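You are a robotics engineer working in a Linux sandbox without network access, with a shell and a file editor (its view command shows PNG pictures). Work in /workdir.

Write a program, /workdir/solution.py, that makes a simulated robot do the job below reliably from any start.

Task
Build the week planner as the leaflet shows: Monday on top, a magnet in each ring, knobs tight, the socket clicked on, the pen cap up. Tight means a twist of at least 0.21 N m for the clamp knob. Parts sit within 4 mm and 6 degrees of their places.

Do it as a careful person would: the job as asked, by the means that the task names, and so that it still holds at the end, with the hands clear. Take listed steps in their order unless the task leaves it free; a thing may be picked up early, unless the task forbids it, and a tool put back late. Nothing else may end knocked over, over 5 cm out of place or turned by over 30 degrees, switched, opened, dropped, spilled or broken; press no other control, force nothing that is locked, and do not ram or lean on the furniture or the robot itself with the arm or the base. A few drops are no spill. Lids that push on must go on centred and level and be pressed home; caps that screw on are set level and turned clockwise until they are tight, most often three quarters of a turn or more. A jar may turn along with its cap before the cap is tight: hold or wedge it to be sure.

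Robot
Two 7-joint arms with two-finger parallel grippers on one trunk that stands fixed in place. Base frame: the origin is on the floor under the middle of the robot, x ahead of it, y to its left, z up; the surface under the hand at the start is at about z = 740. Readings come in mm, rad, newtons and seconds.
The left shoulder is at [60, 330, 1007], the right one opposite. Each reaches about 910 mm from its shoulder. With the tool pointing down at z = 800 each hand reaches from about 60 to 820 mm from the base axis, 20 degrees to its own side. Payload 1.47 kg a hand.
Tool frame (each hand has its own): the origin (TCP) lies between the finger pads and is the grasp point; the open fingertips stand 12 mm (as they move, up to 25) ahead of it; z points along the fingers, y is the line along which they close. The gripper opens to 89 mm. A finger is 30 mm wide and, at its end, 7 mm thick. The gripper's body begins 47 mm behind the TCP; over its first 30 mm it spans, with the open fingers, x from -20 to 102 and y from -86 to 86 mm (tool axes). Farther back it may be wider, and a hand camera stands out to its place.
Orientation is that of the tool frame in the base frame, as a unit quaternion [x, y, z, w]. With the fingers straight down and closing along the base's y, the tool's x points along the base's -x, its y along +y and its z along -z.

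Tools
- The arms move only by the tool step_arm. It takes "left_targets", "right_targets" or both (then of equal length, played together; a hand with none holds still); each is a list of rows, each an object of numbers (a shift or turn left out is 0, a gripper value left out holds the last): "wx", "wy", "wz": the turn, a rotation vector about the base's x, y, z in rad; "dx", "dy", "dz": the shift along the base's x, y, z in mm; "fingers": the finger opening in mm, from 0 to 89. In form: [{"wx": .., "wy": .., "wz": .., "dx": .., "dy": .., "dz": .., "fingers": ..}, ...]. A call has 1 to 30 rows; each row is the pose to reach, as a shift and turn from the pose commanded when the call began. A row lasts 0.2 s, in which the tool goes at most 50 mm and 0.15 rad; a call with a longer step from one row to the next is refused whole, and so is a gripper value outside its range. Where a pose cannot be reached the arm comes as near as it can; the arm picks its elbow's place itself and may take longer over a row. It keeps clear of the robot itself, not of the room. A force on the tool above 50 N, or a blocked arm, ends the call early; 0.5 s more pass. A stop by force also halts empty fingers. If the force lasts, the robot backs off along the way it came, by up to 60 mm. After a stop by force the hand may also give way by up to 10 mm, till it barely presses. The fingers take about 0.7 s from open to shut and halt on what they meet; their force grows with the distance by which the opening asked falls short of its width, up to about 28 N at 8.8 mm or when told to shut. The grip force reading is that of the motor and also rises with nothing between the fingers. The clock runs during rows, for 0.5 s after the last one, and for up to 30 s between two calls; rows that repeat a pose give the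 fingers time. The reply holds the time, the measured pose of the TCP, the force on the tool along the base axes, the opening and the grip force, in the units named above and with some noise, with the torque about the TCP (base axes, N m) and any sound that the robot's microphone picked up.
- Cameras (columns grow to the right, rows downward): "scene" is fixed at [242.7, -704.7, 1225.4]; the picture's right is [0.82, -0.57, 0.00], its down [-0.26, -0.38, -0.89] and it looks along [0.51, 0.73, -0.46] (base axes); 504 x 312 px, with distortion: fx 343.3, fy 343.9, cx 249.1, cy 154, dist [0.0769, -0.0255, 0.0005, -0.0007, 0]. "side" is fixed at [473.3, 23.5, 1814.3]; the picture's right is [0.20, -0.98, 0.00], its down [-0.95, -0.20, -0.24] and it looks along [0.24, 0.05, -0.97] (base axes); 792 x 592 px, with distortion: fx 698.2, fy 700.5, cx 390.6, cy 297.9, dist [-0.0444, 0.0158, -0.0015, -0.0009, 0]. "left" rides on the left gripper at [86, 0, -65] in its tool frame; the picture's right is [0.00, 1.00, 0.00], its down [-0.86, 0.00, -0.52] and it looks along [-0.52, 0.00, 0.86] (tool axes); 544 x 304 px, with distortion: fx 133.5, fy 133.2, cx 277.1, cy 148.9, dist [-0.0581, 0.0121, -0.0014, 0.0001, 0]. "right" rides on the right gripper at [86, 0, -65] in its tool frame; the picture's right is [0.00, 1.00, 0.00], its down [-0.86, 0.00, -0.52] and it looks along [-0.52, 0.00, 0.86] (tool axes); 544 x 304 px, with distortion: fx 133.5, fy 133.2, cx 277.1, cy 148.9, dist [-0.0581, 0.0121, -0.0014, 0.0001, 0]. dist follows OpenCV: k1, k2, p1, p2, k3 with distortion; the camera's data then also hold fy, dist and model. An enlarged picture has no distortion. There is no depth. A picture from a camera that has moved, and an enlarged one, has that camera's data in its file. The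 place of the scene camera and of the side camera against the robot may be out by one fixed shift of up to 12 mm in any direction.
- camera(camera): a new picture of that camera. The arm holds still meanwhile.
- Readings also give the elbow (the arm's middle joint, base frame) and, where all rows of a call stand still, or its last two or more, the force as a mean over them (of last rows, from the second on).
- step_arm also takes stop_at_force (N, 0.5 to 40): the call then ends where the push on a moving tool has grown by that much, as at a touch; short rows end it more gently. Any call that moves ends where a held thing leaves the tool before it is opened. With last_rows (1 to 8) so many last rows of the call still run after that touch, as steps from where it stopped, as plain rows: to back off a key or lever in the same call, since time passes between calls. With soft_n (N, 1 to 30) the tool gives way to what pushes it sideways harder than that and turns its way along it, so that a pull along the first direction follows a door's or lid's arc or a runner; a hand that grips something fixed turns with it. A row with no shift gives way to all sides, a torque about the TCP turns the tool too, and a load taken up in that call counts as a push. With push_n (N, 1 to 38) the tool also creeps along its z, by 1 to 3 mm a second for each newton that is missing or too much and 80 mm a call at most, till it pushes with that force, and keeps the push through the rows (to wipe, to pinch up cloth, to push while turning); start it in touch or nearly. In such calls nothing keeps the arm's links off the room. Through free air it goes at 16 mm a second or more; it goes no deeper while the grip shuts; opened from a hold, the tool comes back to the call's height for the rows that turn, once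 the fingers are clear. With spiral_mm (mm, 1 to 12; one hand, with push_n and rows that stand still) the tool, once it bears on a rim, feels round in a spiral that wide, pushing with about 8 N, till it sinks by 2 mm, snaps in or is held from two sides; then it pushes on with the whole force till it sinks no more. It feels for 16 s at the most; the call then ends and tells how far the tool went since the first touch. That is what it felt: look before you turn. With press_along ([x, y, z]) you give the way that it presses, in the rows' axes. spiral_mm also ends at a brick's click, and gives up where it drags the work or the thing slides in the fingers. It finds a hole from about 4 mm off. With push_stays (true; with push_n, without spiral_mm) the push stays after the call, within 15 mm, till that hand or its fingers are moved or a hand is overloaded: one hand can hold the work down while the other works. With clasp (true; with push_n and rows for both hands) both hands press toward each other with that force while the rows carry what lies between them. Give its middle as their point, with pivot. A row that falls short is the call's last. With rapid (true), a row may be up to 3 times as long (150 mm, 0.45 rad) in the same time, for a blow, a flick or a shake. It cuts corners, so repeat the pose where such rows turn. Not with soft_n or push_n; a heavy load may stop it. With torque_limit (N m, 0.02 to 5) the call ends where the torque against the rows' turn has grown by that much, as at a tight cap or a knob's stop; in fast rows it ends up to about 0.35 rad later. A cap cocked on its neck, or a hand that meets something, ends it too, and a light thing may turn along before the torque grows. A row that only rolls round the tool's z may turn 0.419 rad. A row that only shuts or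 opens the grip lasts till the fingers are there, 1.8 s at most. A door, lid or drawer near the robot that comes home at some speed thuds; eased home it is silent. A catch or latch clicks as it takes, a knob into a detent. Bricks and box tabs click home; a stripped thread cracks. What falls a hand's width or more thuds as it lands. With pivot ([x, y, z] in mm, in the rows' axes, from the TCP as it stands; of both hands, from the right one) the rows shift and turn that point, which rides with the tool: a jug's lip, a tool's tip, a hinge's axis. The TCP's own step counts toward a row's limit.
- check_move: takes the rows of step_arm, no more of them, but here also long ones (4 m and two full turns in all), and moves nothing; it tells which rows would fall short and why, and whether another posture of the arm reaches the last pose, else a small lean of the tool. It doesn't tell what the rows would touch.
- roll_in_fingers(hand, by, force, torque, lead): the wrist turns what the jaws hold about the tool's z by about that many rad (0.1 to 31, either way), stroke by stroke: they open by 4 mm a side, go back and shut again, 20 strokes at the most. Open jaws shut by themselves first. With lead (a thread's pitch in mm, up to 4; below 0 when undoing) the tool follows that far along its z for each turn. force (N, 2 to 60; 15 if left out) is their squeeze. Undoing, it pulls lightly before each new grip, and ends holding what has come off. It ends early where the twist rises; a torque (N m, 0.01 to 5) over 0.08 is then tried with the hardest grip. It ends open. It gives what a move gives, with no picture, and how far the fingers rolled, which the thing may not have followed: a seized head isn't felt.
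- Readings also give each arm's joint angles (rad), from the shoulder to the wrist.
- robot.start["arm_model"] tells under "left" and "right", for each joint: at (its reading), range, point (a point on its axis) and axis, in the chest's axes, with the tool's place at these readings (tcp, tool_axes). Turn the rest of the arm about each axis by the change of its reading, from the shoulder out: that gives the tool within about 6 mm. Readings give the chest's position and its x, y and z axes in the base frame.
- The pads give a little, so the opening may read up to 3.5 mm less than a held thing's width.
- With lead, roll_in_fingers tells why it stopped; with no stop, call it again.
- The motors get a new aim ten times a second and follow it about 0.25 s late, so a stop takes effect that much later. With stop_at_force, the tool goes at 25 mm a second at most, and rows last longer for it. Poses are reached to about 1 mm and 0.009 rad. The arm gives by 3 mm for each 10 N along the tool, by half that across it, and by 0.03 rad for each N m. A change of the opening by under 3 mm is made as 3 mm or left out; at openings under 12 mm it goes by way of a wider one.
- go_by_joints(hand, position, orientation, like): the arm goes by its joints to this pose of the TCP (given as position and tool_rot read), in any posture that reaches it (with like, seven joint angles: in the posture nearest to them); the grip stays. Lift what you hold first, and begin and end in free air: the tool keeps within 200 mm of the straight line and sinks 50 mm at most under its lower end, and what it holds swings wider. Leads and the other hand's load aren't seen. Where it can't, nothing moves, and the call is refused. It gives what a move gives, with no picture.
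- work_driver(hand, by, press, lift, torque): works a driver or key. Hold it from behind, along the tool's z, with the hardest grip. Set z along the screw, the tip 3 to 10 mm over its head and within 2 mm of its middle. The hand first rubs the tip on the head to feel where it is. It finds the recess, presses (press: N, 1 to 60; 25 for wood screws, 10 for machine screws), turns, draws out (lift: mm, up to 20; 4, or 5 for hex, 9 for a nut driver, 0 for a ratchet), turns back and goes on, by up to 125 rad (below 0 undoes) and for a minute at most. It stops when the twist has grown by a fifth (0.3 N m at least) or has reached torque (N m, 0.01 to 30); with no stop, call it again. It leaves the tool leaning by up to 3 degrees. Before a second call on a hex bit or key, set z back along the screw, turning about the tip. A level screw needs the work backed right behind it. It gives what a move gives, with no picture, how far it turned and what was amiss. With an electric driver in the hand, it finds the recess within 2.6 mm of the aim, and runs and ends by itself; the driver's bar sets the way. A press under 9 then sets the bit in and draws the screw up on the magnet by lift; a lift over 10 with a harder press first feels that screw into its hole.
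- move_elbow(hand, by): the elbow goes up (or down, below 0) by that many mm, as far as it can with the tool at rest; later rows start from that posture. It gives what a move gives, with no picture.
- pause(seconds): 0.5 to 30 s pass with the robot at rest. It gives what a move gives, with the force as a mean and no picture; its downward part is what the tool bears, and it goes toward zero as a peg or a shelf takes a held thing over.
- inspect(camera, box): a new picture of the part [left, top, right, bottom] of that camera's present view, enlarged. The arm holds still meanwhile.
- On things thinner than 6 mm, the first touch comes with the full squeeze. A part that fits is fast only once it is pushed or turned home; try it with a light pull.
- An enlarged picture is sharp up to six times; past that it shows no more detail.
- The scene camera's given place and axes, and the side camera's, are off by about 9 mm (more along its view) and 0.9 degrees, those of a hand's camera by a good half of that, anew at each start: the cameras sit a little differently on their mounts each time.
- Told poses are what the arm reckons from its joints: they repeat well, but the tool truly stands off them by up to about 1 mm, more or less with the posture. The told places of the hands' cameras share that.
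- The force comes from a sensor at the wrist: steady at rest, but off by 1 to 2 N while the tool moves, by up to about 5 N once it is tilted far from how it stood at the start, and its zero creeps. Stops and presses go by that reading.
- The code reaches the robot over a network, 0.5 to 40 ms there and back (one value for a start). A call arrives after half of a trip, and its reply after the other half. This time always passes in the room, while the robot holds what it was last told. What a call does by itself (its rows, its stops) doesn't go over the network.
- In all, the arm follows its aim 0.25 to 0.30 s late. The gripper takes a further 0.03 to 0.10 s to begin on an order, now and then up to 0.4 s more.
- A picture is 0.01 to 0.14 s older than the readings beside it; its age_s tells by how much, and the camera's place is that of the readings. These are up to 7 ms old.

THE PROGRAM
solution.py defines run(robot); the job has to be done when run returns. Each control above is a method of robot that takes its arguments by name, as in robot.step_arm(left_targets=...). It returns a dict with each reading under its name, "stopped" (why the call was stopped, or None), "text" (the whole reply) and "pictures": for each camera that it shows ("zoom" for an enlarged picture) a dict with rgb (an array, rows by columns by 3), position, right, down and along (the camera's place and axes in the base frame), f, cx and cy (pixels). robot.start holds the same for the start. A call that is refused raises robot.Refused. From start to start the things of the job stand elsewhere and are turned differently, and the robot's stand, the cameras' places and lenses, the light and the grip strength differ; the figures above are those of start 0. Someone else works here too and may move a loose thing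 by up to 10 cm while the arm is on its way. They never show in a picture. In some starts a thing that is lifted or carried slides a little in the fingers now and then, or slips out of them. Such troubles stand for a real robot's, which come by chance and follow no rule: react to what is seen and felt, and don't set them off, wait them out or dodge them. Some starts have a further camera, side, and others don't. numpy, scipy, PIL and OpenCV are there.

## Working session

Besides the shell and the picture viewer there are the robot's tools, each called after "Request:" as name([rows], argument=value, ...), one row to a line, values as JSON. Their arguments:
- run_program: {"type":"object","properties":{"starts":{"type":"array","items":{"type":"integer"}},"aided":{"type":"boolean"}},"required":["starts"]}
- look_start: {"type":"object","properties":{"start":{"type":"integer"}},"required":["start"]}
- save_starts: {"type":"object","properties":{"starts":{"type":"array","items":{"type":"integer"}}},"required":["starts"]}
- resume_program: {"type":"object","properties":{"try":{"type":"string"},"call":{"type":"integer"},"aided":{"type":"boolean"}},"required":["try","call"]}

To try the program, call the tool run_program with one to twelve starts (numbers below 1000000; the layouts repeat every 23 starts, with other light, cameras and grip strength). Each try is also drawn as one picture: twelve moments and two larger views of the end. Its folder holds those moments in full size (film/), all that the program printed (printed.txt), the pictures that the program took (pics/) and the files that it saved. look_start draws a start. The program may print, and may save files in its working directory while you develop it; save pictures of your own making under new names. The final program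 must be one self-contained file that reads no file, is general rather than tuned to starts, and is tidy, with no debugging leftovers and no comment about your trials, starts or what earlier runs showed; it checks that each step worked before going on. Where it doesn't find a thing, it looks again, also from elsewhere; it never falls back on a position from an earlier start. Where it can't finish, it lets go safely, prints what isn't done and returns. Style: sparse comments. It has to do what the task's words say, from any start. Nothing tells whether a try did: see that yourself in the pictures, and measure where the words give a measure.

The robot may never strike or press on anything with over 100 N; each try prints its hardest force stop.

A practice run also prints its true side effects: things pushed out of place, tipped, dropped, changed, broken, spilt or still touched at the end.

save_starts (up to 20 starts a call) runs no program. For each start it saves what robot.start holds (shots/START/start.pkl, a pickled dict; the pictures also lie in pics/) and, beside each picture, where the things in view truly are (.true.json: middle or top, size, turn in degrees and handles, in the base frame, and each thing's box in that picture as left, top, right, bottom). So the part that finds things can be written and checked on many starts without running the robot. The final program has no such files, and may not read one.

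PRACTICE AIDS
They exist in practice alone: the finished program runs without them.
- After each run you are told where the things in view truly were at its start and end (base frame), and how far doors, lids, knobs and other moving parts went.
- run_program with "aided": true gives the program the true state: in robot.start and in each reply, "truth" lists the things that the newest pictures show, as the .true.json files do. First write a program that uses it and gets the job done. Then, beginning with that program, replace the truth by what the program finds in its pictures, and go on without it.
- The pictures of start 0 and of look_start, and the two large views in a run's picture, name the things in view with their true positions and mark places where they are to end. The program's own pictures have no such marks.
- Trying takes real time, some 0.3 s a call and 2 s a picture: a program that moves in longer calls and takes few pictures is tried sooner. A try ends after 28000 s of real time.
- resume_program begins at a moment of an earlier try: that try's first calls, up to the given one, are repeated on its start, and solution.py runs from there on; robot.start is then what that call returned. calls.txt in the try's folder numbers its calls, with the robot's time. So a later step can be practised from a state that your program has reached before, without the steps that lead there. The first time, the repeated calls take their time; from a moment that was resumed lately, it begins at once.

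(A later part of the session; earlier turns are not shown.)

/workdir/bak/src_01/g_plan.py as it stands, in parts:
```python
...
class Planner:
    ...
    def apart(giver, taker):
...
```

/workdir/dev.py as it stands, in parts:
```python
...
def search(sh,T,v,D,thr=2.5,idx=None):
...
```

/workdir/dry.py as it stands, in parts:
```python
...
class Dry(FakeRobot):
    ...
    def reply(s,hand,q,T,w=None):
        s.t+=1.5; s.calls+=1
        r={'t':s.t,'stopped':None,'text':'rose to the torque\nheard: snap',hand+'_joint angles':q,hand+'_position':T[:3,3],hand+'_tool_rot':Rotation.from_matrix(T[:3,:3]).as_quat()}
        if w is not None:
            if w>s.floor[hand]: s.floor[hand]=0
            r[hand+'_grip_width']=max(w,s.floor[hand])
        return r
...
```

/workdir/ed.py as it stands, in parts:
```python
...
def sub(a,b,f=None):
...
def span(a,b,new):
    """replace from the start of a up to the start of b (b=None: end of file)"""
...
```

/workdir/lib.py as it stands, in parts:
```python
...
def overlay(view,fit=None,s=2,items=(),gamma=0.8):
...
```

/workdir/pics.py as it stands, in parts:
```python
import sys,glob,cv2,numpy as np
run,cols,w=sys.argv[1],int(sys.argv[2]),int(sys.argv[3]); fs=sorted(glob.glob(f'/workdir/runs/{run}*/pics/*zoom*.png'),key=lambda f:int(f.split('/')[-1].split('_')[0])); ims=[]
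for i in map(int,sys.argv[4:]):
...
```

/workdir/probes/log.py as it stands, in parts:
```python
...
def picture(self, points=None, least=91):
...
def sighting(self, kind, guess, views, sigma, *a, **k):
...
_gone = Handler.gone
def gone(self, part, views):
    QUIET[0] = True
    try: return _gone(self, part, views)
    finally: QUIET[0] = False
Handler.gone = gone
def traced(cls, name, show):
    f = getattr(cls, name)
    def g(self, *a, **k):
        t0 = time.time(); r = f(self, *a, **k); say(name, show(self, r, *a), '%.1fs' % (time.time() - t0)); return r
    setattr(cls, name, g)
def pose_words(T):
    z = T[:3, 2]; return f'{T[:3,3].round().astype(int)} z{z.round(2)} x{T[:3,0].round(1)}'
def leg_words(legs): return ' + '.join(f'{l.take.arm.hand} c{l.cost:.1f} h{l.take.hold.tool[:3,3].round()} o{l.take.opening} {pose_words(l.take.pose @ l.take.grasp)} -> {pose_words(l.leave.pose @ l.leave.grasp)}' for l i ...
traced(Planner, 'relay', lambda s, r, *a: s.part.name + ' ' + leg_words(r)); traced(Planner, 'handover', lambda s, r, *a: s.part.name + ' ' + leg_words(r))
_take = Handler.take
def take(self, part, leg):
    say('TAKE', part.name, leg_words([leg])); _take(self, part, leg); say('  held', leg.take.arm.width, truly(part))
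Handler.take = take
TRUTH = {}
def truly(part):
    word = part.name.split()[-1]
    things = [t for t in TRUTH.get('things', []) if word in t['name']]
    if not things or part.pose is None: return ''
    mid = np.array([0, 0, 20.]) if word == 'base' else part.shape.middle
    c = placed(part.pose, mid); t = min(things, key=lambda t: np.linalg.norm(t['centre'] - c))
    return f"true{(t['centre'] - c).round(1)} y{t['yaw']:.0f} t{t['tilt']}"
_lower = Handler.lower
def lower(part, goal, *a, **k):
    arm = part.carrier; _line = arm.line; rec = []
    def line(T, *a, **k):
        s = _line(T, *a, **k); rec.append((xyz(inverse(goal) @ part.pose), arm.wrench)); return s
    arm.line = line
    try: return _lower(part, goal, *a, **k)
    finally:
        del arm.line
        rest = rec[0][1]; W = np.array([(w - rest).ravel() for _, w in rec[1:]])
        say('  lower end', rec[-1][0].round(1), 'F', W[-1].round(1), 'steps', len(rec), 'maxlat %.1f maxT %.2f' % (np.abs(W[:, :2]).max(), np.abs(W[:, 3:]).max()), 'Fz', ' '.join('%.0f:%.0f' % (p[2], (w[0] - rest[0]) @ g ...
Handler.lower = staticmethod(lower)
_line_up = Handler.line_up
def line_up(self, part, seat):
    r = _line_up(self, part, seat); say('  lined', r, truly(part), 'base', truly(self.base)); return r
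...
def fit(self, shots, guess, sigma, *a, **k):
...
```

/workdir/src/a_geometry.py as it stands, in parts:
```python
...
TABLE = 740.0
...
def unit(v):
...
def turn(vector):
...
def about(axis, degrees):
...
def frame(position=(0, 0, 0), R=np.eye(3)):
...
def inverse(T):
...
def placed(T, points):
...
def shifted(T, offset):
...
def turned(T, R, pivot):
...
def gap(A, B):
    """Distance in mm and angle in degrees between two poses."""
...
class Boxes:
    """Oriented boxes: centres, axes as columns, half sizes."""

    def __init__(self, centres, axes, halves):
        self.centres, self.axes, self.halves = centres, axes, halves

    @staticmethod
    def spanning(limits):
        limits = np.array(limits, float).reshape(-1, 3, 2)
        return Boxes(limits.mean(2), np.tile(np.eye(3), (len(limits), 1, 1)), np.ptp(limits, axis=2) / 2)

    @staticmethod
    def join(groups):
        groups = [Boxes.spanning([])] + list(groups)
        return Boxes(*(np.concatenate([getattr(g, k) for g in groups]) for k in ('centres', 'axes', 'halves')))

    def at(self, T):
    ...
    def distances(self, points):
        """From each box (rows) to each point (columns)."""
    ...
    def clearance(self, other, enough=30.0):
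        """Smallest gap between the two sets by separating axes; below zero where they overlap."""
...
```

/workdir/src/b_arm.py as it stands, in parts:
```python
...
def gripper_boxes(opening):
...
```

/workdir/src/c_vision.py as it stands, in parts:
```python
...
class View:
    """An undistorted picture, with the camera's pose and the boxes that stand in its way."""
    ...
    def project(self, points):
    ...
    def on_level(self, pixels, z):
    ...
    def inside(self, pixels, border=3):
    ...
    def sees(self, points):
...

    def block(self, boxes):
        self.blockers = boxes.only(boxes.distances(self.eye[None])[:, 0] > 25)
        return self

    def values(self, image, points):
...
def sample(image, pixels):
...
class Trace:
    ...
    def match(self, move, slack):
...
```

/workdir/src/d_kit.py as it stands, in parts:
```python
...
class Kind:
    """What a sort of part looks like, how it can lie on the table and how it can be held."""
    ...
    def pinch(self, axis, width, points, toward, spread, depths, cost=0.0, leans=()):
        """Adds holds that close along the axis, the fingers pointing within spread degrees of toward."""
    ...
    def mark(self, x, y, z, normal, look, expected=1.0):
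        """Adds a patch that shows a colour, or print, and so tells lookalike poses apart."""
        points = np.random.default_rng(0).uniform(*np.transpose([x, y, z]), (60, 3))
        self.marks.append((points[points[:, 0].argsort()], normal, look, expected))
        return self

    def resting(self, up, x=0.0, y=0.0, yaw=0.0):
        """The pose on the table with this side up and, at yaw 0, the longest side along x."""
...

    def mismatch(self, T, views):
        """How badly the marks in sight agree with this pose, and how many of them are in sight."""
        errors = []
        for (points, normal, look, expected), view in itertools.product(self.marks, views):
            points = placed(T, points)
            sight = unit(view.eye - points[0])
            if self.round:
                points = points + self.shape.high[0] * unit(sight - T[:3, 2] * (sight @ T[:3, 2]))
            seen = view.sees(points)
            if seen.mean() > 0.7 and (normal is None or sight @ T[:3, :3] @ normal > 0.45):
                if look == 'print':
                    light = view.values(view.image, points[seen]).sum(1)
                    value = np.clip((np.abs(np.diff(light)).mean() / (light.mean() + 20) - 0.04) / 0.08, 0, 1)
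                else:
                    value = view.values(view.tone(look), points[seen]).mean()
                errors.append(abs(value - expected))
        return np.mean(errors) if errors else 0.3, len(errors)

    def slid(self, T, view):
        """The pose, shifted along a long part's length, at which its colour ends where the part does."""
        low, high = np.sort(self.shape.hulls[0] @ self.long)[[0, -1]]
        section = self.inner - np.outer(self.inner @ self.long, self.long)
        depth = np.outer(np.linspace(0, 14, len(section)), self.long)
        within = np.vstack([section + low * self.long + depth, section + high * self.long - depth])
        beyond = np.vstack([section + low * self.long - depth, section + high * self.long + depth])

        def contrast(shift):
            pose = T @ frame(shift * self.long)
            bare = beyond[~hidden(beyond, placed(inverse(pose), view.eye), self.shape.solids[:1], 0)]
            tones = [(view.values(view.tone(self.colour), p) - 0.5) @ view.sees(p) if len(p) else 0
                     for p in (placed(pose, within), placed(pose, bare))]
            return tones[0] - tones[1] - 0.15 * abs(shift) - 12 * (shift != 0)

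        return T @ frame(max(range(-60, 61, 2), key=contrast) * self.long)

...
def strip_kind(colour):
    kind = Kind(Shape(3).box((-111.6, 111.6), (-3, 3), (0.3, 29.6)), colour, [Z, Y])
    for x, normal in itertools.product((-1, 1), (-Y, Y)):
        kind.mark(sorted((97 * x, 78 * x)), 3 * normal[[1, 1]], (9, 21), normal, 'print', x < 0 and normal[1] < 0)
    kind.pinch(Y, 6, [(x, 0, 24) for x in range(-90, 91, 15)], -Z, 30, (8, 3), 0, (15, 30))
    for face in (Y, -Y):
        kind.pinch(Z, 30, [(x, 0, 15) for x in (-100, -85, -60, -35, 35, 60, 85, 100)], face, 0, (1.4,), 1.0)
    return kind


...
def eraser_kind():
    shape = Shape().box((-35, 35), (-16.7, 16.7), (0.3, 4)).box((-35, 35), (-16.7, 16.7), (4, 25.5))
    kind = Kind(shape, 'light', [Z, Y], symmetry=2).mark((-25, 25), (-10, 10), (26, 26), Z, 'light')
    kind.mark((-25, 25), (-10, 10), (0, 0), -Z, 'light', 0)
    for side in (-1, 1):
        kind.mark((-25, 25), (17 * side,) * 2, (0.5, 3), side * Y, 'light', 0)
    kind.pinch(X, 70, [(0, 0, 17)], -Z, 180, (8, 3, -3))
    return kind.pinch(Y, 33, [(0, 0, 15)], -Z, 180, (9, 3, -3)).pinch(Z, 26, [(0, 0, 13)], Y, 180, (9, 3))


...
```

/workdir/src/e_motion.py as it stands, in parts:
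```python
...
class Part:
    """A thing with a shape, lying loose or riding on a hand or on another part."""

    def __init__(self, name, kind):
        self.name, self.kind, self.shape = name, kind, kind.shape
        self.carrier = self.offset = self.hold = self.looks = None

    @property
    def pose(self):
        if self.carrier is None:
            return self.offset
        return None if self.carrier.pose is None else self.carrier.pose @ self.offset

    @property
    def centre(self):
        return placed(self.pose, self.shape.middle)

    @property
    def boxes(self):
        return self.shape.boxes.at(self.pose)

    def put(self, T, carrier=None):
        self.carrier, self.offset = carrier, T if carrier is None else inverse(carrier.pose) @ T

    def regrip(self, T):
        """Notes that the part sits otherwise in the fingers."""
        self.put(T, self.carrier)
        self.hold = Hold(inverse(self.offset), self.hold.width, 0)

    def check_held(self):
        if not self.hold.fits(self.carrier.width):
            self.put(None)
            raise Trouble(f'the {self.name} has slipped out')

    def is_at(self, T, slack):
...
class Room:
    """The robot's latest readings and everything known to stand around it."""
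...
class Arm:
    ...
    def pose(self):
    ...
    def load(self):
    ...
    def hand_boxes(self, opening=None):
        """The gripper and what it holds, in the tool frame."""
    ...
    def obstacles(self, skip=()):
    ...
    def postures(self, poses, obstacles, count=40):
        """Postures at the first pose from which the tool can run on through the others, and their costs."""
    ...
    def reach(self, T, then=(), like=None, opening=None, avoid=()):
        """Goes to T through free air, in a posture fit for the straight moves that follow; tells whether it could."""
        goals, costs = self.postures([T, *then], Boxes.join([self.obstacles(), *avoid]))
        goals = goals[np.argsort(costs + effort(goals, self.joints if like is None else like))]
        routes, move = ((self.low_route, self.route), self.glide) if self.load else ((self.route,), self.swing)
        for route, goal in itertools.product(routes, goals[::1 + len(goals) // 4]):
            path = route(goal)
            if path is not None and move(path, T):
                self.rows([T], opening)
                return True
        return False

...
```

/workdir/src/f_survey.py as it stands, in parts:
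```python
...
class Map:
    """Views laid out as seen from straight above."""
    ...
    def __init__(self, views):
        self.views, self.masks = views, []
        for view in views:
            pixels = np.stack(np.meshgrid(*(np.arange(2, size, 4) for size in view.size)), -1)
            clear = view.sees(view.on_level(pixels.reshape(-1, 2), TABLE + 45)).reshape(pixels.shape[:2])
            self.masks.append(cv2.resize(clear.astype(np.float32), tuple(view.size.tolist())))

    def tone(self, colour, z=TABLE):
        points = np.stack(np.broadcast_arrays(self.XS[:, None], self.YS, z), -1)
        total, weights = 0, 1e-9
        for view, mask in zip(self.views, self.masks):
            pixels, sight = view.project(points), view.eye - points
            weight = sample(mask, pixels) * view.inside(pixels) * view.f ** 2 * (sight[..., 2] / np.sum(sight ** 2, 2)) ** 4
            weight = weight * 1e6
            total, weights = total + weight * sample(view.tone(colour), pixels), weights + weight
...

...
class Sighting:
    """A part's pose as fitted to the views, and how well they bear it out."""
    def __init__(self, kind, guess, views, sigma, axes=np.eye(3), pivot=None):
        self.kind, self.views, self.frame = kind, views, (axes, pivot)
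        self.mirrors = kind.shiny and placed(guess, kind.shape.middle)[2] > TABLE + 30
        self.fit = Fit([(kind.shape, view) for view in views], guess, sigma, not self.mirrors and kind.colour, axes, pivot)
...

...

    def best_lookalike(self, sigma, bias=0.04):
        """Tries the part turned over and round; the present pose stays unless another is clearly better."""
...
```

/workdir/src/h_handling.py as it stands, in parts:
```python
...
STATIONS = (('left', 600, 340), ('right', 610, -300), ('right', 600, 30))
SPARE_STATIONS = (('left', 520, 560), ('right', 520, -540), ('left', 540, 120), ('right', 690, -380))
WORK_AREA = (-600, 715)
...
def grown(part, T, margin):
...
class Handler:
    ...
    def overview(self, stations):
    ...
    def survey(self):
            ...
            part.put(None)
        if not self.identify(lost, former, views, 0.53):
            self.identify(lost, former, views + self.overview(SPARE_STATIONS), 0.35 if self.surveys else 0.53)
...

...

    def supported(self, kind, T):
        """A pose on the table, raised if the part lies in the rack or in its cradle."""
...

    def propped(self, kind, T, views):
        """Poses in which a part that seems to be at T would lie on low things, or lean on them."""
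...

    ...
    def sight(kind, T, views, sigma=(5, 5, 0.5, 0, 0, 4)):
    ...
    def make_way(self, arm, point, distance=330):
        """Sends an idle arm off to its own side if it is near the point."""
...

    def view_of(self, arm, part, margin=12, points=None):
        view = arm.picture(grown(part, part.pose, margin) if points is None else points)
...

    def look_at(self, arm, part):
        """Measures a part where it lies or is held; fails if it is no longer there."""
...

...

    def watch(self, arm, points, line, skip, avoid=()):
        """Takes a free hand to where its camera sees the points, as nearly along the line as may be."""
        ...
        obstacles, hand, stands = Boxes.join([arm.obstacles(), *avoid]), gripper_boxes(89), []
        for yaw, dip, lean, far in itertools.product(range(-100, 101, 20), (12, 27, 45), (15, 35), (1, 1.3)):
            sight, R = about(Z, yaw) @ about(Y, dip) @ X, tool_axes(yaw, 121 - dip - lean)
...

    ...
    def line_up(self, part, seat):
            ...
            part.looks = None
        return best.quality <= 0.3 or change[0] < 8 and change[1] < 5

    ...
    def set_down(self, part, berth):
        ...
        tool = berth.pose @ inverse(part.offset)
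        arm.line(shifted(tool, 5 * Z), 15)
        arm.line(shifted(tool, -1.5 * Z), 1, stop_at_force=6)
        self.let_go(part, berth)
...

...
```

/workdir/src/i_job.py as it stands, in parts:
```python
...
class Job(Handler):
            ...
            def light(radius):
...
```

View /workdir/tmp/m.png

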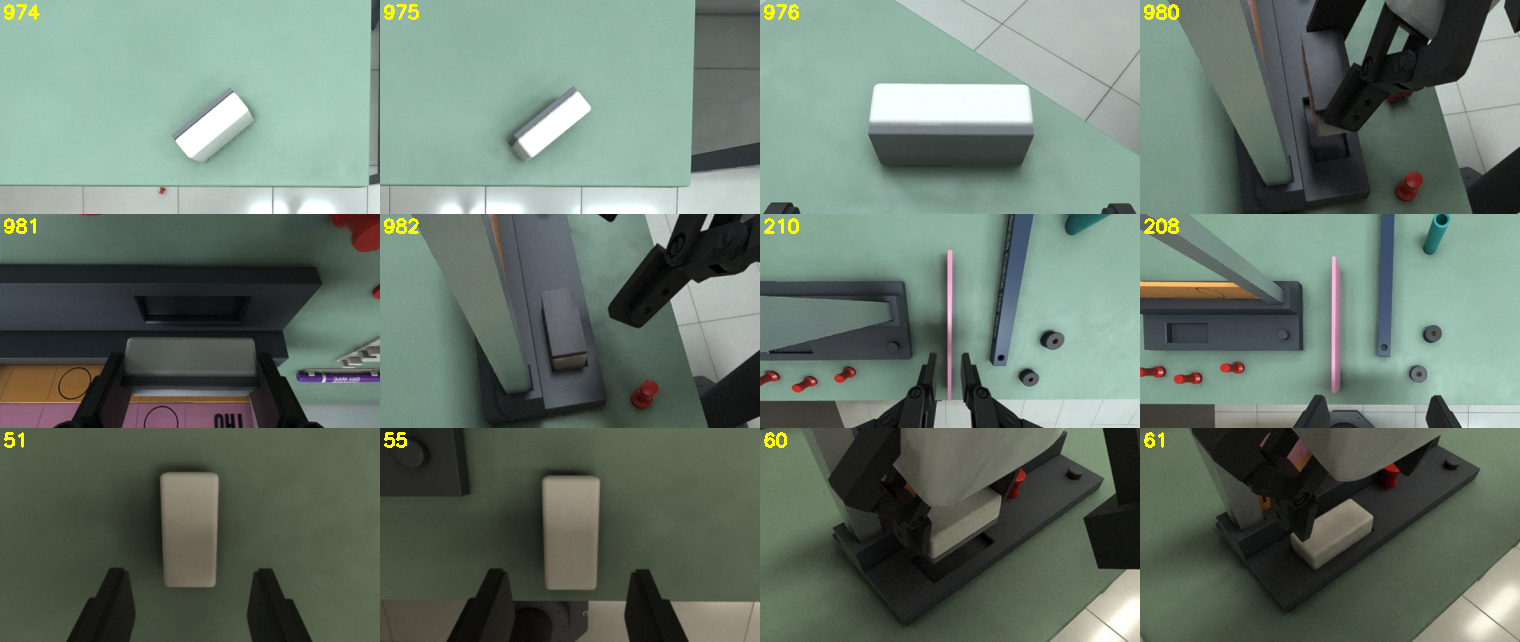

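```bash
cd /workdir && python3 - <<'E'
from ed import *
sub('''        goals, costs = self.postures([T, *then], Boxes.join([self.obstacles(), *avoid]))
''','''        if self.hand_boxes().at(T).clearance(self.obstacles()) < 0:
            return False
        goals, costs = self.postures([T, *then], Boxes.join([self.obstacles(), *avoid]))
''')
span("                if look == 'print':","                errors.append",'''                light, above = (view.values(view.image, points[seen] + rise * T[:3, 2]).sum(1) for rise in (0, 6))
                if look == 'print':
                    value = np.clip((np.abs(np.diff(light)).mean() / (light.mean() + 20) - 0.04) / 0.08, 0, 1)
                elif look == 'darker':
                    value = np.mean(light < 0.75 * above)
                else:
                    value = view.values(view.tone(look), points[seen]).mean()
''')
sub('''"""Adds a patch that shows a colour, or print, and so tells lookalike poses apart."""''','''"""Adds a patch that tells lookalike poses apart: it has a colour, bears print or is darker than what is above it."""''')
span("    kind = Kind(shape, 'light', [Z, Y], symmetry=2)","    kind.pinch(X, 70",'''    kind = Kind(shape, 'light', [Z, Y], symmetry=2)
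    for side in (-1, 1):
        kind.mark((-28, 28), (16.7 * side,) * 2, (1.5, 3), side * Y, 'darker')
        kind.mark((35 * side,) * 2, (-12, 12), (1.5, 3), side * X, 'darker')
''')
sub("""    kind.pinch(Y, 6, [(x, 0, 24) for x in range(-90, 91, 15)], -Z, 30, (8, 3), 0, (15, 30))
""","""    kind.pinch(Y, 6, [(x, 0, 24) for x in range(-90, 91, 15)], -Z, 30, (8, 3), 0, (15, 30))
    kind.pinch(Y, 6, [(x, 0, 6) for x in range(-90, 91, 30)], Z, 30, (6,), 1.0, (15, 30))
""")
sub("range(-60, 61, 2), key=contrast","range(-100, 101, 2), key=contrast")
sub("    def mismatch(self, T, views):",'''    def settled(self, T):
        """The nearest pose in which the part lies on the bare table."""
        side, step = (self.ups[-1], 15) if self.round else (Y, 90)
        up = T[:3, :3] @ max([Z, -Z] + [about(Z, angle) @ side for angle in range(0, 360, step)], key=T[2, :3].dot)
        T = turned(T, Rotation.align_vectors([Z], [up])[0].as_matrix(), placed(T, self.shape.middle))
        return shifted(T, (TABLE - placed(T, self.shape.corners)[:, 2].min()) * Z)

    def outlined(self, T, views, random):
        """A pose near T at which the part covers as much of its colour in the views, and as little else, as may be."""
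        cloud, centre, R = self.inner - self.shape.middle, placed(T, self.shape.middle), T[:3, :3]
        cloud = np.vstack([cloud, random.choice(self.shape.points, 50) - self.shape.middle])
        worths = [(view.tone(self.colour) - 0.55) * view.clear_at(centre[2]) for view in views]
        reach = np.r_[12 + 40 * self.long, 0.15 + self.long] if np.ptp(cloud @ self.long) > 100 else np.repeat([10, 1.2], 3)
        best = np.zeros((1, 6))
        for scale in np.geomspace(1, 0.02, 12):
            moves = np.vstack([best, random.choice(best, 500) + random.normal(size=(500, 6)) * reach * scale])
            points = cloud @ (R @ turn(moves[:, 3:])).transpose(0, 2, 1) + (centre + moves[:, :3] @ R.T)[:, None]
            cover = 0
            for view, worth in zip(views, worths):
                pixels = view.project(points)
                spread = (pixels - pixels.mean(1, keepdims=True)) / view.f
                area = np.sqrt(np.linalg.det(spread.transpose(0, 2, 1) @ spread))
                cover = cover + area * np.mean(sample(worth, pixels) * view.inside(pixels), 1)
            best = moves[np.argsort(np.maximum(TABLE - 3 - points[..., 2].min(1), 0) - cover)[:25]]
        return turned(shifted(T, R @ best[0, :3]), turn(R @ best[0, 3:]), centre + R @ best[0, :3])

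    def mismatch(self, T, views):''')
sub("    def block(self, boxes):",'''    def clear_at(self, z):
        """A mask of the pixels through which this level is in sight."""
        pixels = np.stack(np.meshgrid(*(np.arange(2, size, 4) for size in self.size)), -1)
        clear = self.sees(self.on_level(pixels.reshape(-1, 2), z)).reshape(pixels.shape[:2])
        return cv2.resize(clear.astype(np.float32), tuple(self.size.tolist()))

    def block(self, boxes):''')
span("        self.views, self.masks = views, []","    def tone(self, colour, z=TABLE)",'''        self.views, self.masks = views, [view.clear_at(TABLE + 45) for view in views]

''')
span("    def best_lookalike(self",None,'''    @property
    def merit(self):
        return self.quality - 0.6 * self.mismatch

    def best_lookalike(self, sigma, bias=0.04):
        """Tries the part turned over and round; the present pose stays unless another is clearly better."""
        others = [Sighting(self.kind, self.pose @ flip, self.views, sigma) for flip in self.kind.lookalikes[1:]]
        return max([self] + others, key=lambda sighting: sighting.merit + bias * (sighting is self))


def fallen_sighting(kind, guess, views, random):
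    """The best sighting of a part that lies anyhow near the guess; of equals, one on the bare table."""
    level, wide = (3, 3, 1, 0.3, 0.3, 3), (3, 3, 3, 4, 4, 4)
    poses = [guess] + [kind.outlined(guess @ flip, views, random) for flip in kind.lookalikes[:2] * 2]
    poses += [T @ kind.lookalikes[1] for T in poses if kind.round]
    lying, leaning = (max((Sighting(kind, T, views, sigma) for T in guesses), key=lambda sighting: sighting.quality)
                      for guesses, sigma in ((map(kind.settled, poses), level), (poses, wide)))
    lying, leaning = Sighting(kind, lying.pose, views, level), Sighting(kind, leaning.pose, views, wide)
    return (leaning if leaning.quality > lying.quality + 0.06 else lying).best_lookalike(np.divide(level, 2))
''')
E
cat > t24.py <<'E'
"""offline test of fallen_sighting on EXAMINE lines"""
import sys,re,json; A=sys.argv[1:]; sys.argv=['x']
from dry import *
import lib; lib.Sighting=Sighting
def views_of(run,job,idx,st):
    fs=sorted(glob.glob(f'/workdir/runs/{run}*/pics/*zoom*.png'),key=lambda f:int(f.split('/')[-1].split('_')[0])); out=[]
    for i in idx:
        j=json.load(open(fs[i][:-3]+'json')); j['rgb']=cv2.imread(fs[i])[:,:,::-1]
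        out.append((j,frame(j['position'],Rotation.from_matrix(np.c_[j['right'],j['down'],j['along']]).as_matrix())))
    arm=job.room.left if np.mean([C[1,3] for _,C in out])>job.base.centre[1] else job.room.right; vs=[]
    for j,C in out:
        tool=C@inverse(getattr(st,arm.hand).mount); v=View(j,tool@arm.mount,arm.white); v.shade=0.4; vs.append(v.block(gripper_boxes(89).at(tool)))
    return vs
ims=[]
for run in A:
    cks=sorted(int(f.split('_')[-1][:-4]) for f in glob.glob(f'/workdir/runs/{run}*/ck_*.pkl')); seen=[]
    for l in open(glob.glob(f'/workdir/runs/{run}*/dev.txt')[0]):
        m=re.match(r'\[(\d+)\] EXAMINE (.*) (True|False) \[(.*?)\] up \[(.*?)\].* q \[(.*?)\] \[(.*?)\] (true\[(.*?)\] y(\S+) t(\d+))?',l)
        if not m: continue
        c=np.array(m[4].split(),float)
        if sum(n==m[2] and np.linalg.norm(c-o)<14 for n,o in seen)>=2: continue
        seen.append((m[2],c)); job=load(run,max(k for k in cks if k<int(m[1]))); part=next(p for p in job.room.parts if p.name==m[2]); kind=part.kind
        vs=views_of(run,job,eval(m[7]),Room(job.room.robot)); t0=time.time()
        chart=Map(vs); near=np.hypot(chart.XS[:,None]-c[0],chart.YS-c[1])<(150 if np.ptp(kind.shape.corners,axis=0).max()>100 else 30)
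        g=[x for up in kind.ups for x in chart.guesses(kind,up,near,1)]; T=max(g,key=lambda x:x[0])[1] if g else kind.resting(kind.ups[0],*c[:2])
        T=shifted(T,(c-placed(T,kind.shape.middle))*[1,1,0])
        s=fallen_sighting(kind,T,vs,job.room.random); p=placed(s.pose,kind.shape.middle)
        print(len(ims),m[1],m[2][:6],'q %.2f (%s) mm %.2f'%(s.quality,m[6].split()[-1],s.mismatch),p.round().astype(int),'up',s.pose[2,:3].round(1),(c+np.array(m[9].split(),float)-p).round() if m[8] else '',m[11] or '','%.0fs'%(time.time()-t0),flush=True)
        im=cv2.resize(overlay(vs[0],items=[(kind.shape,s.pose)]),(320,180),interpolation=cv2.INTER_AREA); cv2.putText(im,str(len(ims)),(3,18),0,.6,(0,255,255),2); ims.append(im)
ims+=[0*ims[0]]*(-len(ims)%5); cv2.imwrite('/workdir/tmp/m.png',np.vstack([np.hstack(ims[i:i+5]) for i in range(0,len(ims),5)]))
E
grep -n -A3 'def turn(' src/a_geometry.py; python3 t24.py 043_start3 043_start5 2>&1 | sed 's/  */ /g; s/\[ /[/g; s/ \]/]/g; s/-0\.\([] ]\)/0\1/g; s/\([0-9]\)\.\([] ]\)/\1\2/g'
```

```text
23:def turn(vector):
24-    return cv2.Rodrigues(np.asarray(vector, float))[0]
25-
26-
Traceback (most recent call last):
 File "/workdir/t24.py", line 27, in <module>
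 s=fallen_sighting(kind,T,vs,job.room.random); p=placed(s.pose,kind.shape.middle)
 File "<string>", line 1255, in fallen_sighting
 File "<string>", line 639, in outlined
 File "<string>", line 24, in turn
cv2.error: OpenCV(4.12.0) /io/opencv/modules/calib3d/src/calibration_base.cpp:131: error: (-2:Unspecified error) in function 'void cv::Rodrigues(cv::InputArray, cv::OutputArray, cv::OutputArray)'
> Input matrix must be 1x3 or 3x1 for a rotation vector, or 3x3 for a rotation matrix:
> '((srcSz == Size(3, 1) || srcSz == Size(1, 3)) && srccn == 1) || (srcSz == Size(1, 1) && srccn == 3) || (srcSz == Size(3, 3) && srccn == 1)'
> where
> 'srcSz' is [3 x 501]
```

```bash
cd /workdir && python3 - <<'E'
from ed import *
sub("points = cloud @ (R @ turn(moves[:, 3:])).transpose(0, 2, 1) + (centre + moves[:, :3] @ R.T)[:, None]","""turns = Rotation.from_rotvec(-moves[:, 3:]).as_matrix()
            points = (cloud @ turns + moves[:, None, :3]) @ R.T + centre""")
E
cat > sq <<'E'
#!/bin/bash
sed 's/  */ /g; s/\[ /[/g; s/ \]/]/g; s/-0\.\([] ]\)/0\1/g; s/\([0-9]\)\.\([] ]\)/\1\2/g'
E
chmod +x sq; python3 t24.py 043_start3 043_start5 2>&1 | ./sq
```

```text
0 68 magnet q 0.50 (0.51) mm 0.30 [626 -98 751] up [1 0 -0.2] [1 0 -1] 100 1s
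1 153 magnet q 0.61 (0.62) mm 0.30 [555 128 752] up [0 0 1] [1 1 0] 0 1s
2 209 base q 0.59 (0.59) mm 0.30 [639 66 761] up [0 0 1] [-1 0 -1] 0 2s
3 244 base q 0.60 (0.6) mm 0.30 [616 70 761] up [0 0 1] [-1 0 -1] 0 1s
4 304 post q 0.53 (0.49) mm 0.05 [523 -45 752] up [0.2 1 0] [-1 -1 -2] 90 2s
5 463 Friday q 0.64 (0.58) mm 0.30 [724 228 759] up [0 0 1] [0 0 0] 1 1s
6 632 Wednes q 0.73 (0.74) mm 0.00 [569 473 744] up [0 1 0] [-1 1 -1] 90 1s
7 938 base q 0.21 (0.55) mm 0.30 [599 104 761] up [0 0 1] [-3 4 -1] 0 1s
8 948 knob q 0.53 (0.52) mm 0.30 [770 -108 748] up [0 0 -1] 1s
9 1152 knob q 0.54 (0.54) mm 0.30 [562 -141 747] up [0 0 -1] 1s
10 1351 knob q 0.53 (0.55) mm 0.30 [563 -140 747] up [0 0 1] 1s
11 154 post q 0.54 (0.38) mm 0.30 [910 82 793] up [0.4 -0.9 -0.1] [-294 -302 -42] 90 2s
12 160 pen q 0.52 (0.45) mm 0.00 [825 317 750] up [1 0 0] [0 3 1] 90 1s
13 215 post q 0.56 (0.56) mm 0.00 [629 -213 750] up [0 -1 0] [0 -1 1] 90 2s
14 221 post q 0.31 (0.46) mm 0.30 [382 -144 803] up [-0.7 -0.5 0.5] [126 48 -52] 90 1s
15 404 post q 0.44 (0.87) mm 0.30 [582 9 788] up [0.2 -1 0.2] [1 -98 -15] 107 1s
16 414 Friday q 0.57 (0.54) mm 0.30 [782 380 753] up [0 0 1] [0 1 1] 0 1s
17 420 Wednes q 0.53 (0.66) mm 0.30 [752 354 757] up [0 0 1] [0 1 2] 0 1s
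18 427 Tuesda q 0.46 (0.39) mm 0.30 [626 363 762] up [0 0 1] [-1 0 -3] 0 1s
19 589 Friday q 0.51 (0.43) mm 0.30 [788 311 762] up [0 0 1] [1 2 -7] 0 1s
20 639 Friday q 0.48 (0.33) mm 0.30 [788 310 763] up [0 0 1] [2 3 -8] 0 1s
21 750 Thursd q 0.61 (0.63) mm 0.30 [572 309 749] up [0 -0.3 1] [-7 0 7] 0 1s
22 827 Thursd q 0.68 (0.69) mm 0.30 [621 -179 755] up [0 0 -1] [0 -1 0] 0 1s
23 873 Thursd q 0.64 (0.65) mm 0.30 [621 -179 755] up [0 0 1] [0 -1 0] 0 1s
24 1096 Monday q 0.69 (0.55) mm 0.00 [736 190 751] up [-0.1 1 -0.1] [0 2 -1] 90 1s
25 1336 magnet q 0.63 (0.62) mm 0.30 [532 8 752] up [0 0 1] [0 -1 1] 0 1s
26 1348 knob q 0.36 (0.36) mm 0.30 [550 59 748] up [0 0 1] 1s
27 1401 knob q 0.38 (0.37) mm 0.30 [548 59 747] up [0 0 1] 1s
28 1515 magnet q 0.60 (0.54) mm 0.30 [536 7 751] up [0 0 1] [0 -1 0] 0 1s
29 1628 magnet q 0.36 (0.16) mm 0.30 [525 41 751] up [1 0.3 -0.2] [0 2 -1] 100 1s
30 1683 magnet q 0.36 (0.12) mm 0.30 [525 41 751] up [-1 -0.3 -0.2] [0 2 -2] 100 1s
31 3122 magnet q 0.45 (0.19) mm 0.30 [524 42 749] up [1 0 -0.2] [1 2 1] 100 1s
32 3586 eraser q 0.49 (0.35) mm 0.00 [535 -543 756] up [0 1 0] [1 1 0] 90 1s
33 3694 socket q 0.56 (0.6) mm 0.30 [551 99 753] up [0 -1 0] 1s
34 3735 socket q 0.58 (0.43) mm 0.30 [551 99 753] up [0.2 1 0] 1s
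```

View /workdir/tmp/m.png

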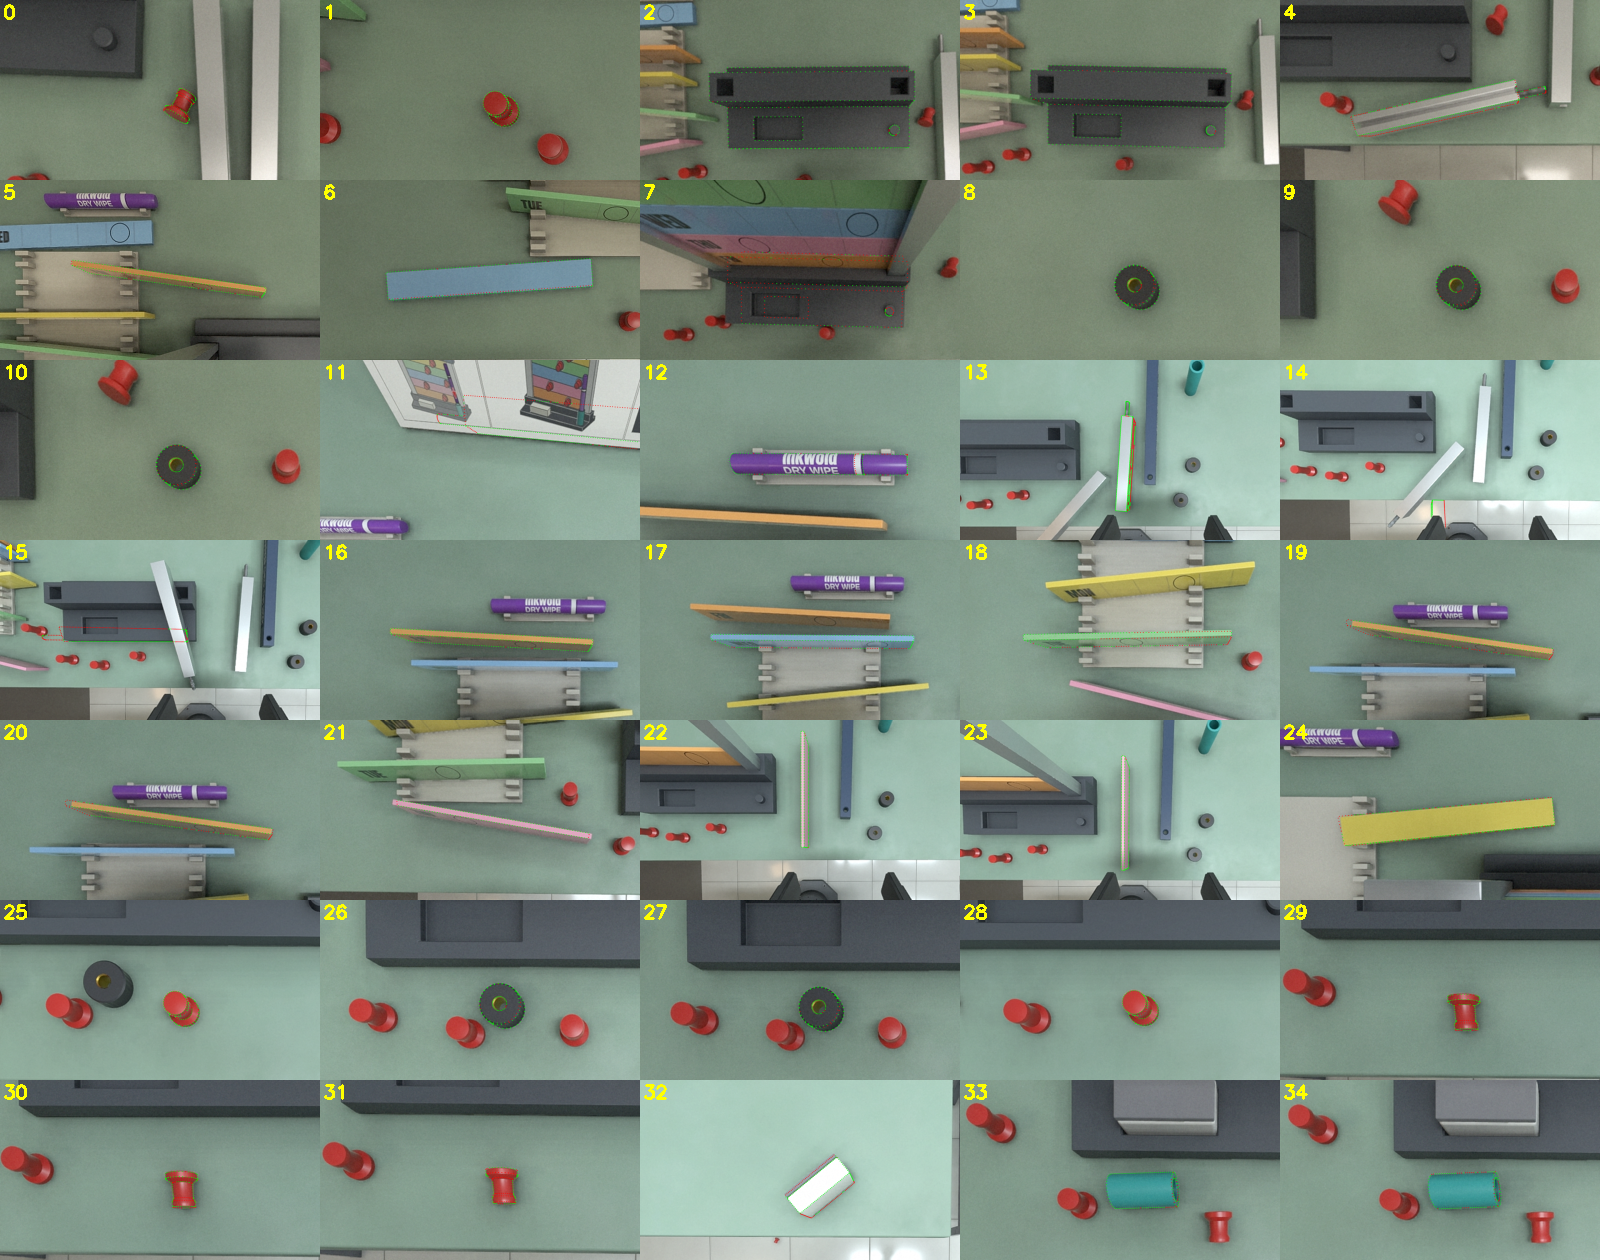

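```bash
cd /workdir && python3 - <<'E'
from ed import *
sub('''    def clear_at(self, z):
        """A mask of the pixels through which this level is in sight."""
        pixels = np.stack(np.meshgrid(*(np.arange(2, size, 4) for size in self.size)), -1)
        clear = self.sees(self.on_level(pixels.reshape(-1, 2), z)).reshape(pixels.shape[:2])
''','''    def clear_at(self, z, edge=0.0):
        """A mask of the pixels through which this level is in sight, against the table beyond its edge."""
        pixels = np.stack(np.meshgrid(*(np.arange(2, size, 4) for size in self.size)), -1)
        clear = self.sees(self.on_level(pixels.reshape(-1, 2), z)).reshape(pixels.shape[:2])
        clear &= self.on_level(pixels, TABLE)[..., 0] > edge
''')
sub("def outlined(self, T, views, random):","def outlined(self, T, views, edge, random):")
sub("view.clear_at(centre[2]) for","view.clear_at(centre[2], edge) for")
sub("np.repeat([10, 1.2], 3)","np.repeat([14, 1.2], 3)")
sub("def fallen_sighting(kind, guess, views, random):","def fallen_sighting(kind, guess, views, edge, random):")
sub("kind.outlined(guess @ flip, views, random)","kind.outlined(guess @ flip, views, edge, random)")
sub("placed(guess, kind.shape.middle)[2] > TABLE + 30","placed(guess, kind.shape.middle)[2] > TABLE + 53")
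span("        if not self.identify(lost, former, views, 0.53)","    def gone(self",'''        if not self.identify(lost, former, views):
            self.identify(lost, former, views + self.overview(SPARE_STATIONS))
        for part in lost:
            part.put(former[part] if part.pose is None else part.pose)
        self.surveys += 1

''')
span("    def gone(self","    def supported(self",'''    def gone(self, part, views):
        sighting = self.sight(part.kind, part.pose, views)
        return sighting.fit.count > 10 and (sighting.quality < 0.25 or not part.is_at(sighting.pose, 6))

    def identify(self, parts, former, views):
        """Looks for those of the parts whose places are unknown; tells whether all were found."""
        chart = Map(views)
        ground = np.stack(np.broadcast_arrays(chart.XS[:, None], chart.YS, TABLE + 1), -1)
        behind = self.room.fixtures['leaflet'].distances(ground.reshape(-1, 3)).min(0, initial=99) < 5
        allowed = ~behind.reshape(ground.shape[:2]) & (ground[..., 0] > self.edge) & (np.abs(ground[..., 1]) < 700)
        for kind in dict.fromkeys(part.kind for part in parts if part.pose is None):
            alike = [part for part in self.room.parts if part.kind is kind]
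            guesses = [guess for up in kind.ups for guess in chart.guesses(kind, up, allowed, len(alike) + 2)]
            sightings = [(merit, self.sight(kind, self.supported(kind, T), views)) for merit, T in guesses]
            for merit, sighting in sorted(sightings, key=lambda s: -s[0] / 2 - s[1].quality):
                part, least = next((part for part in alike if part.pose is None), None), 0.35 if self.surveys else 0.53
                if part and merit / 2 + sighting.quality > least and self.vacant(kind, sighting.pose):
                    likely = frame(R=about(Z, -90)) if former[part] is None else former[part]
                    pose = min((sighting.pose @ flip for flip in kind.lookalikes), key=lambda T: gap(T, likely)[1])
                    sigma = (4, 4, 0.3, 0, 0, 2)
                    part.put(Sighting(kind, pose, sighting.views, sigma).best_lookalike(sigma).pose)
                    if self.surveys and (part is self.handled or not part.is_at(likely, 6)):
                        self.examine(part)
        return all(part.pose is not None for part in parts)

    def vacant(self, kind, T):
        """Tells whether a part could be at T; once things have fallen, it may lie on others, or across its like."""
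        boxes, long = kind.shape.boxes.at(T), T[:3, :3] @ kind.long
        for other in self.room.parts:
            if other.pose is not None and other.boxes.clearance(boxes) < -5:
                across = kind.slender and other.kind.slender and abs(long @ other.pose[:3, :3] @ other.kind.long) < 0.97
                if not self.surveys or other.kind.colour == kind.colour and not across:
                    return False
        return True

    def examine(self, part):
        """Measures a part that may have fallen anyhow in three close views, and forgets it if they do not show it."""
        kind, guess, views = part.kind, part.pose, []
        arm = self.room.left if part.centre[1] > self.room.parts[0].centre[1] else self.room.right
        self.make_way(arm.other, part.centre)
        for line in unit(np.array([(1, 1, -1.3), (1, 0, -3), (1, -1, -1.3)])):
            with contextlib.suppress(Trouble):
                self.watch(arm, placed(guess, kind.inner), 2 * line, [part], dips=(45, 70))
                views.append(self.view_of(arm, part, 80 if kind.slender else 35, shade=0.9 if kind.colour == 'light' else 0.4))
        if views:
            sighting = fallen_sighting(kind, guess, views, self.edge + 3, self.room.random)
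            part.put(None)
            part.put(sighting.pose if sighting.quality > 0.3 and self.vacant(kind, sighting.pose) else None)

''')
span("    def propped(self","    @staticmethod\n    def sight","")
span("    def view_of(self","    def look_at(self",'''    def view_of(self, arm, part, margin=12, shade=0.4):
        view, fixtures = arm.picture(grown(part, part.pose, margin)), self.room.fixtures
        view.shade = shade
        return view.block(Boxes.join([view.blockers, self.room.boxes([part]), fixtures['rack'], fixtures['leaflet']]))

''')
sub("def watch(self, arm, points, line, skip, avoid=()):","def watch(self, arm, points, line, skip, avoid=(), dips=(12, 27, 45)):")
sub("range(-100, 101, 20), (12, 27, 45), (15, 35)","range(-100, 101, 20), dips, (15, 35)")
sub("('left', 540, 120), ('right', 690, -380))","('left', 520, 150), ('right', 690, -380), ('right', 520, -140))")
sub("        return best.quality <= 0.3 or change[0] < 8 and change[1] < 5","        return change[0] < 8 and change[1] < 5 if best.quality > 0.3 else not kind.slender")
sub("        arm.line(shifted(tool, 5 * Z), 15)\n        arm.line(shifted(tool, -1.5 * Z), 1, stop_at_force=6)","        if not arm.line(shifted(tool, 5 * Z), 5, stop_at_force=8):\n            arm.line(shifted(tool, -1.5 * Z), 1, stop_at_force=6)")
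s=open('t24.py').read().replace("vs,job.room.random","vs,job.edge+3,job.room.random").replace("v.block(gripper_boxes(89).at(tool))","v.block(Boxes.join([gripper_boxes(89).at(tool),job.room.fixtures['leaflet']]))").replace("; t0=time.time()\n","; t0=time.time()\n        for v in vs: v.shade=0.9 if kind.colour=='light' else 0.4\n").replace("if not m: continue","if not m or not re.search(os.environ.get('ONLY','.'),m[2]): continue").replace("import sys,re","import os,sys,re")
open('t24.py','w').write(s)
E
ONLY='post|eraser' python3 t24.py 043_start3 043_start5 2>&1 | ./sq; sed -n 1,14p show.py | cut -c1-260; grep -n 'def unit' -A2 src/a_geometry.py
```

```text
0 304 post q 0.52 (0.49) mm 0.05 [523 -45 752] up [0.2 1 0] [-1 -1 -1] 90 2s
1 154 post q 0.29 (0.38) mm 0.01 [922 115 779] up [-0.7 -0.7 -0.2] [-306 -335 -28] 90 2s
2 215 post q 0.52 (0.56) mm 0.00 [629 -213 750] up [0 -1 0] [0 -1 1] 90 2s
3 221 post q 0.49 (0.46) mm 0.35 [502 -89 751] up [-1 0 0] [7 -8 0] 90 2s
4 404 post q 0.06 (0.87) mm 0.36 [593 -136 752] up [-1 0 0] [-11 46 22] 107 2s
5 3586 eraser q 0.49 (0.35) mm 0.00 [535 -543 756] up [0 1 0] [1 1 0] 90 1s
from t10 import *
import os, glob, copy
def show(run,cols,w,idx,plain=False):
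    if run.lstrip('-').isdigit(): run=os.path.basename(sorted(glob.glob('/workdir/runs/*'))[int(run)])
    V=views(run); K=kinds(); ims=[]
    for i in idx:
        v=V[i]; last={}
        for name,g,T,s,a in v.p['fits']: last[name]=T
        items=[] if plain else [(K[n].shape,T) for n,T in last.items() if n in K]
        v.pose=v.p.get('pose2',v.pose)
        im=overlay(v,items=items,s=2)
        cv2.putText(im,str(i),(5,40),0,1.4,(0,255,255),3); ims.append(im)
    mont(ims,cols,'/workdir/tmp/m.png',w)
if __name__=='__main__':
19:def unit(v):
20-    return v / np.maximum(np.linalg.norm(v, axis=-1, keepdims=True), 1e-9)
21-
```

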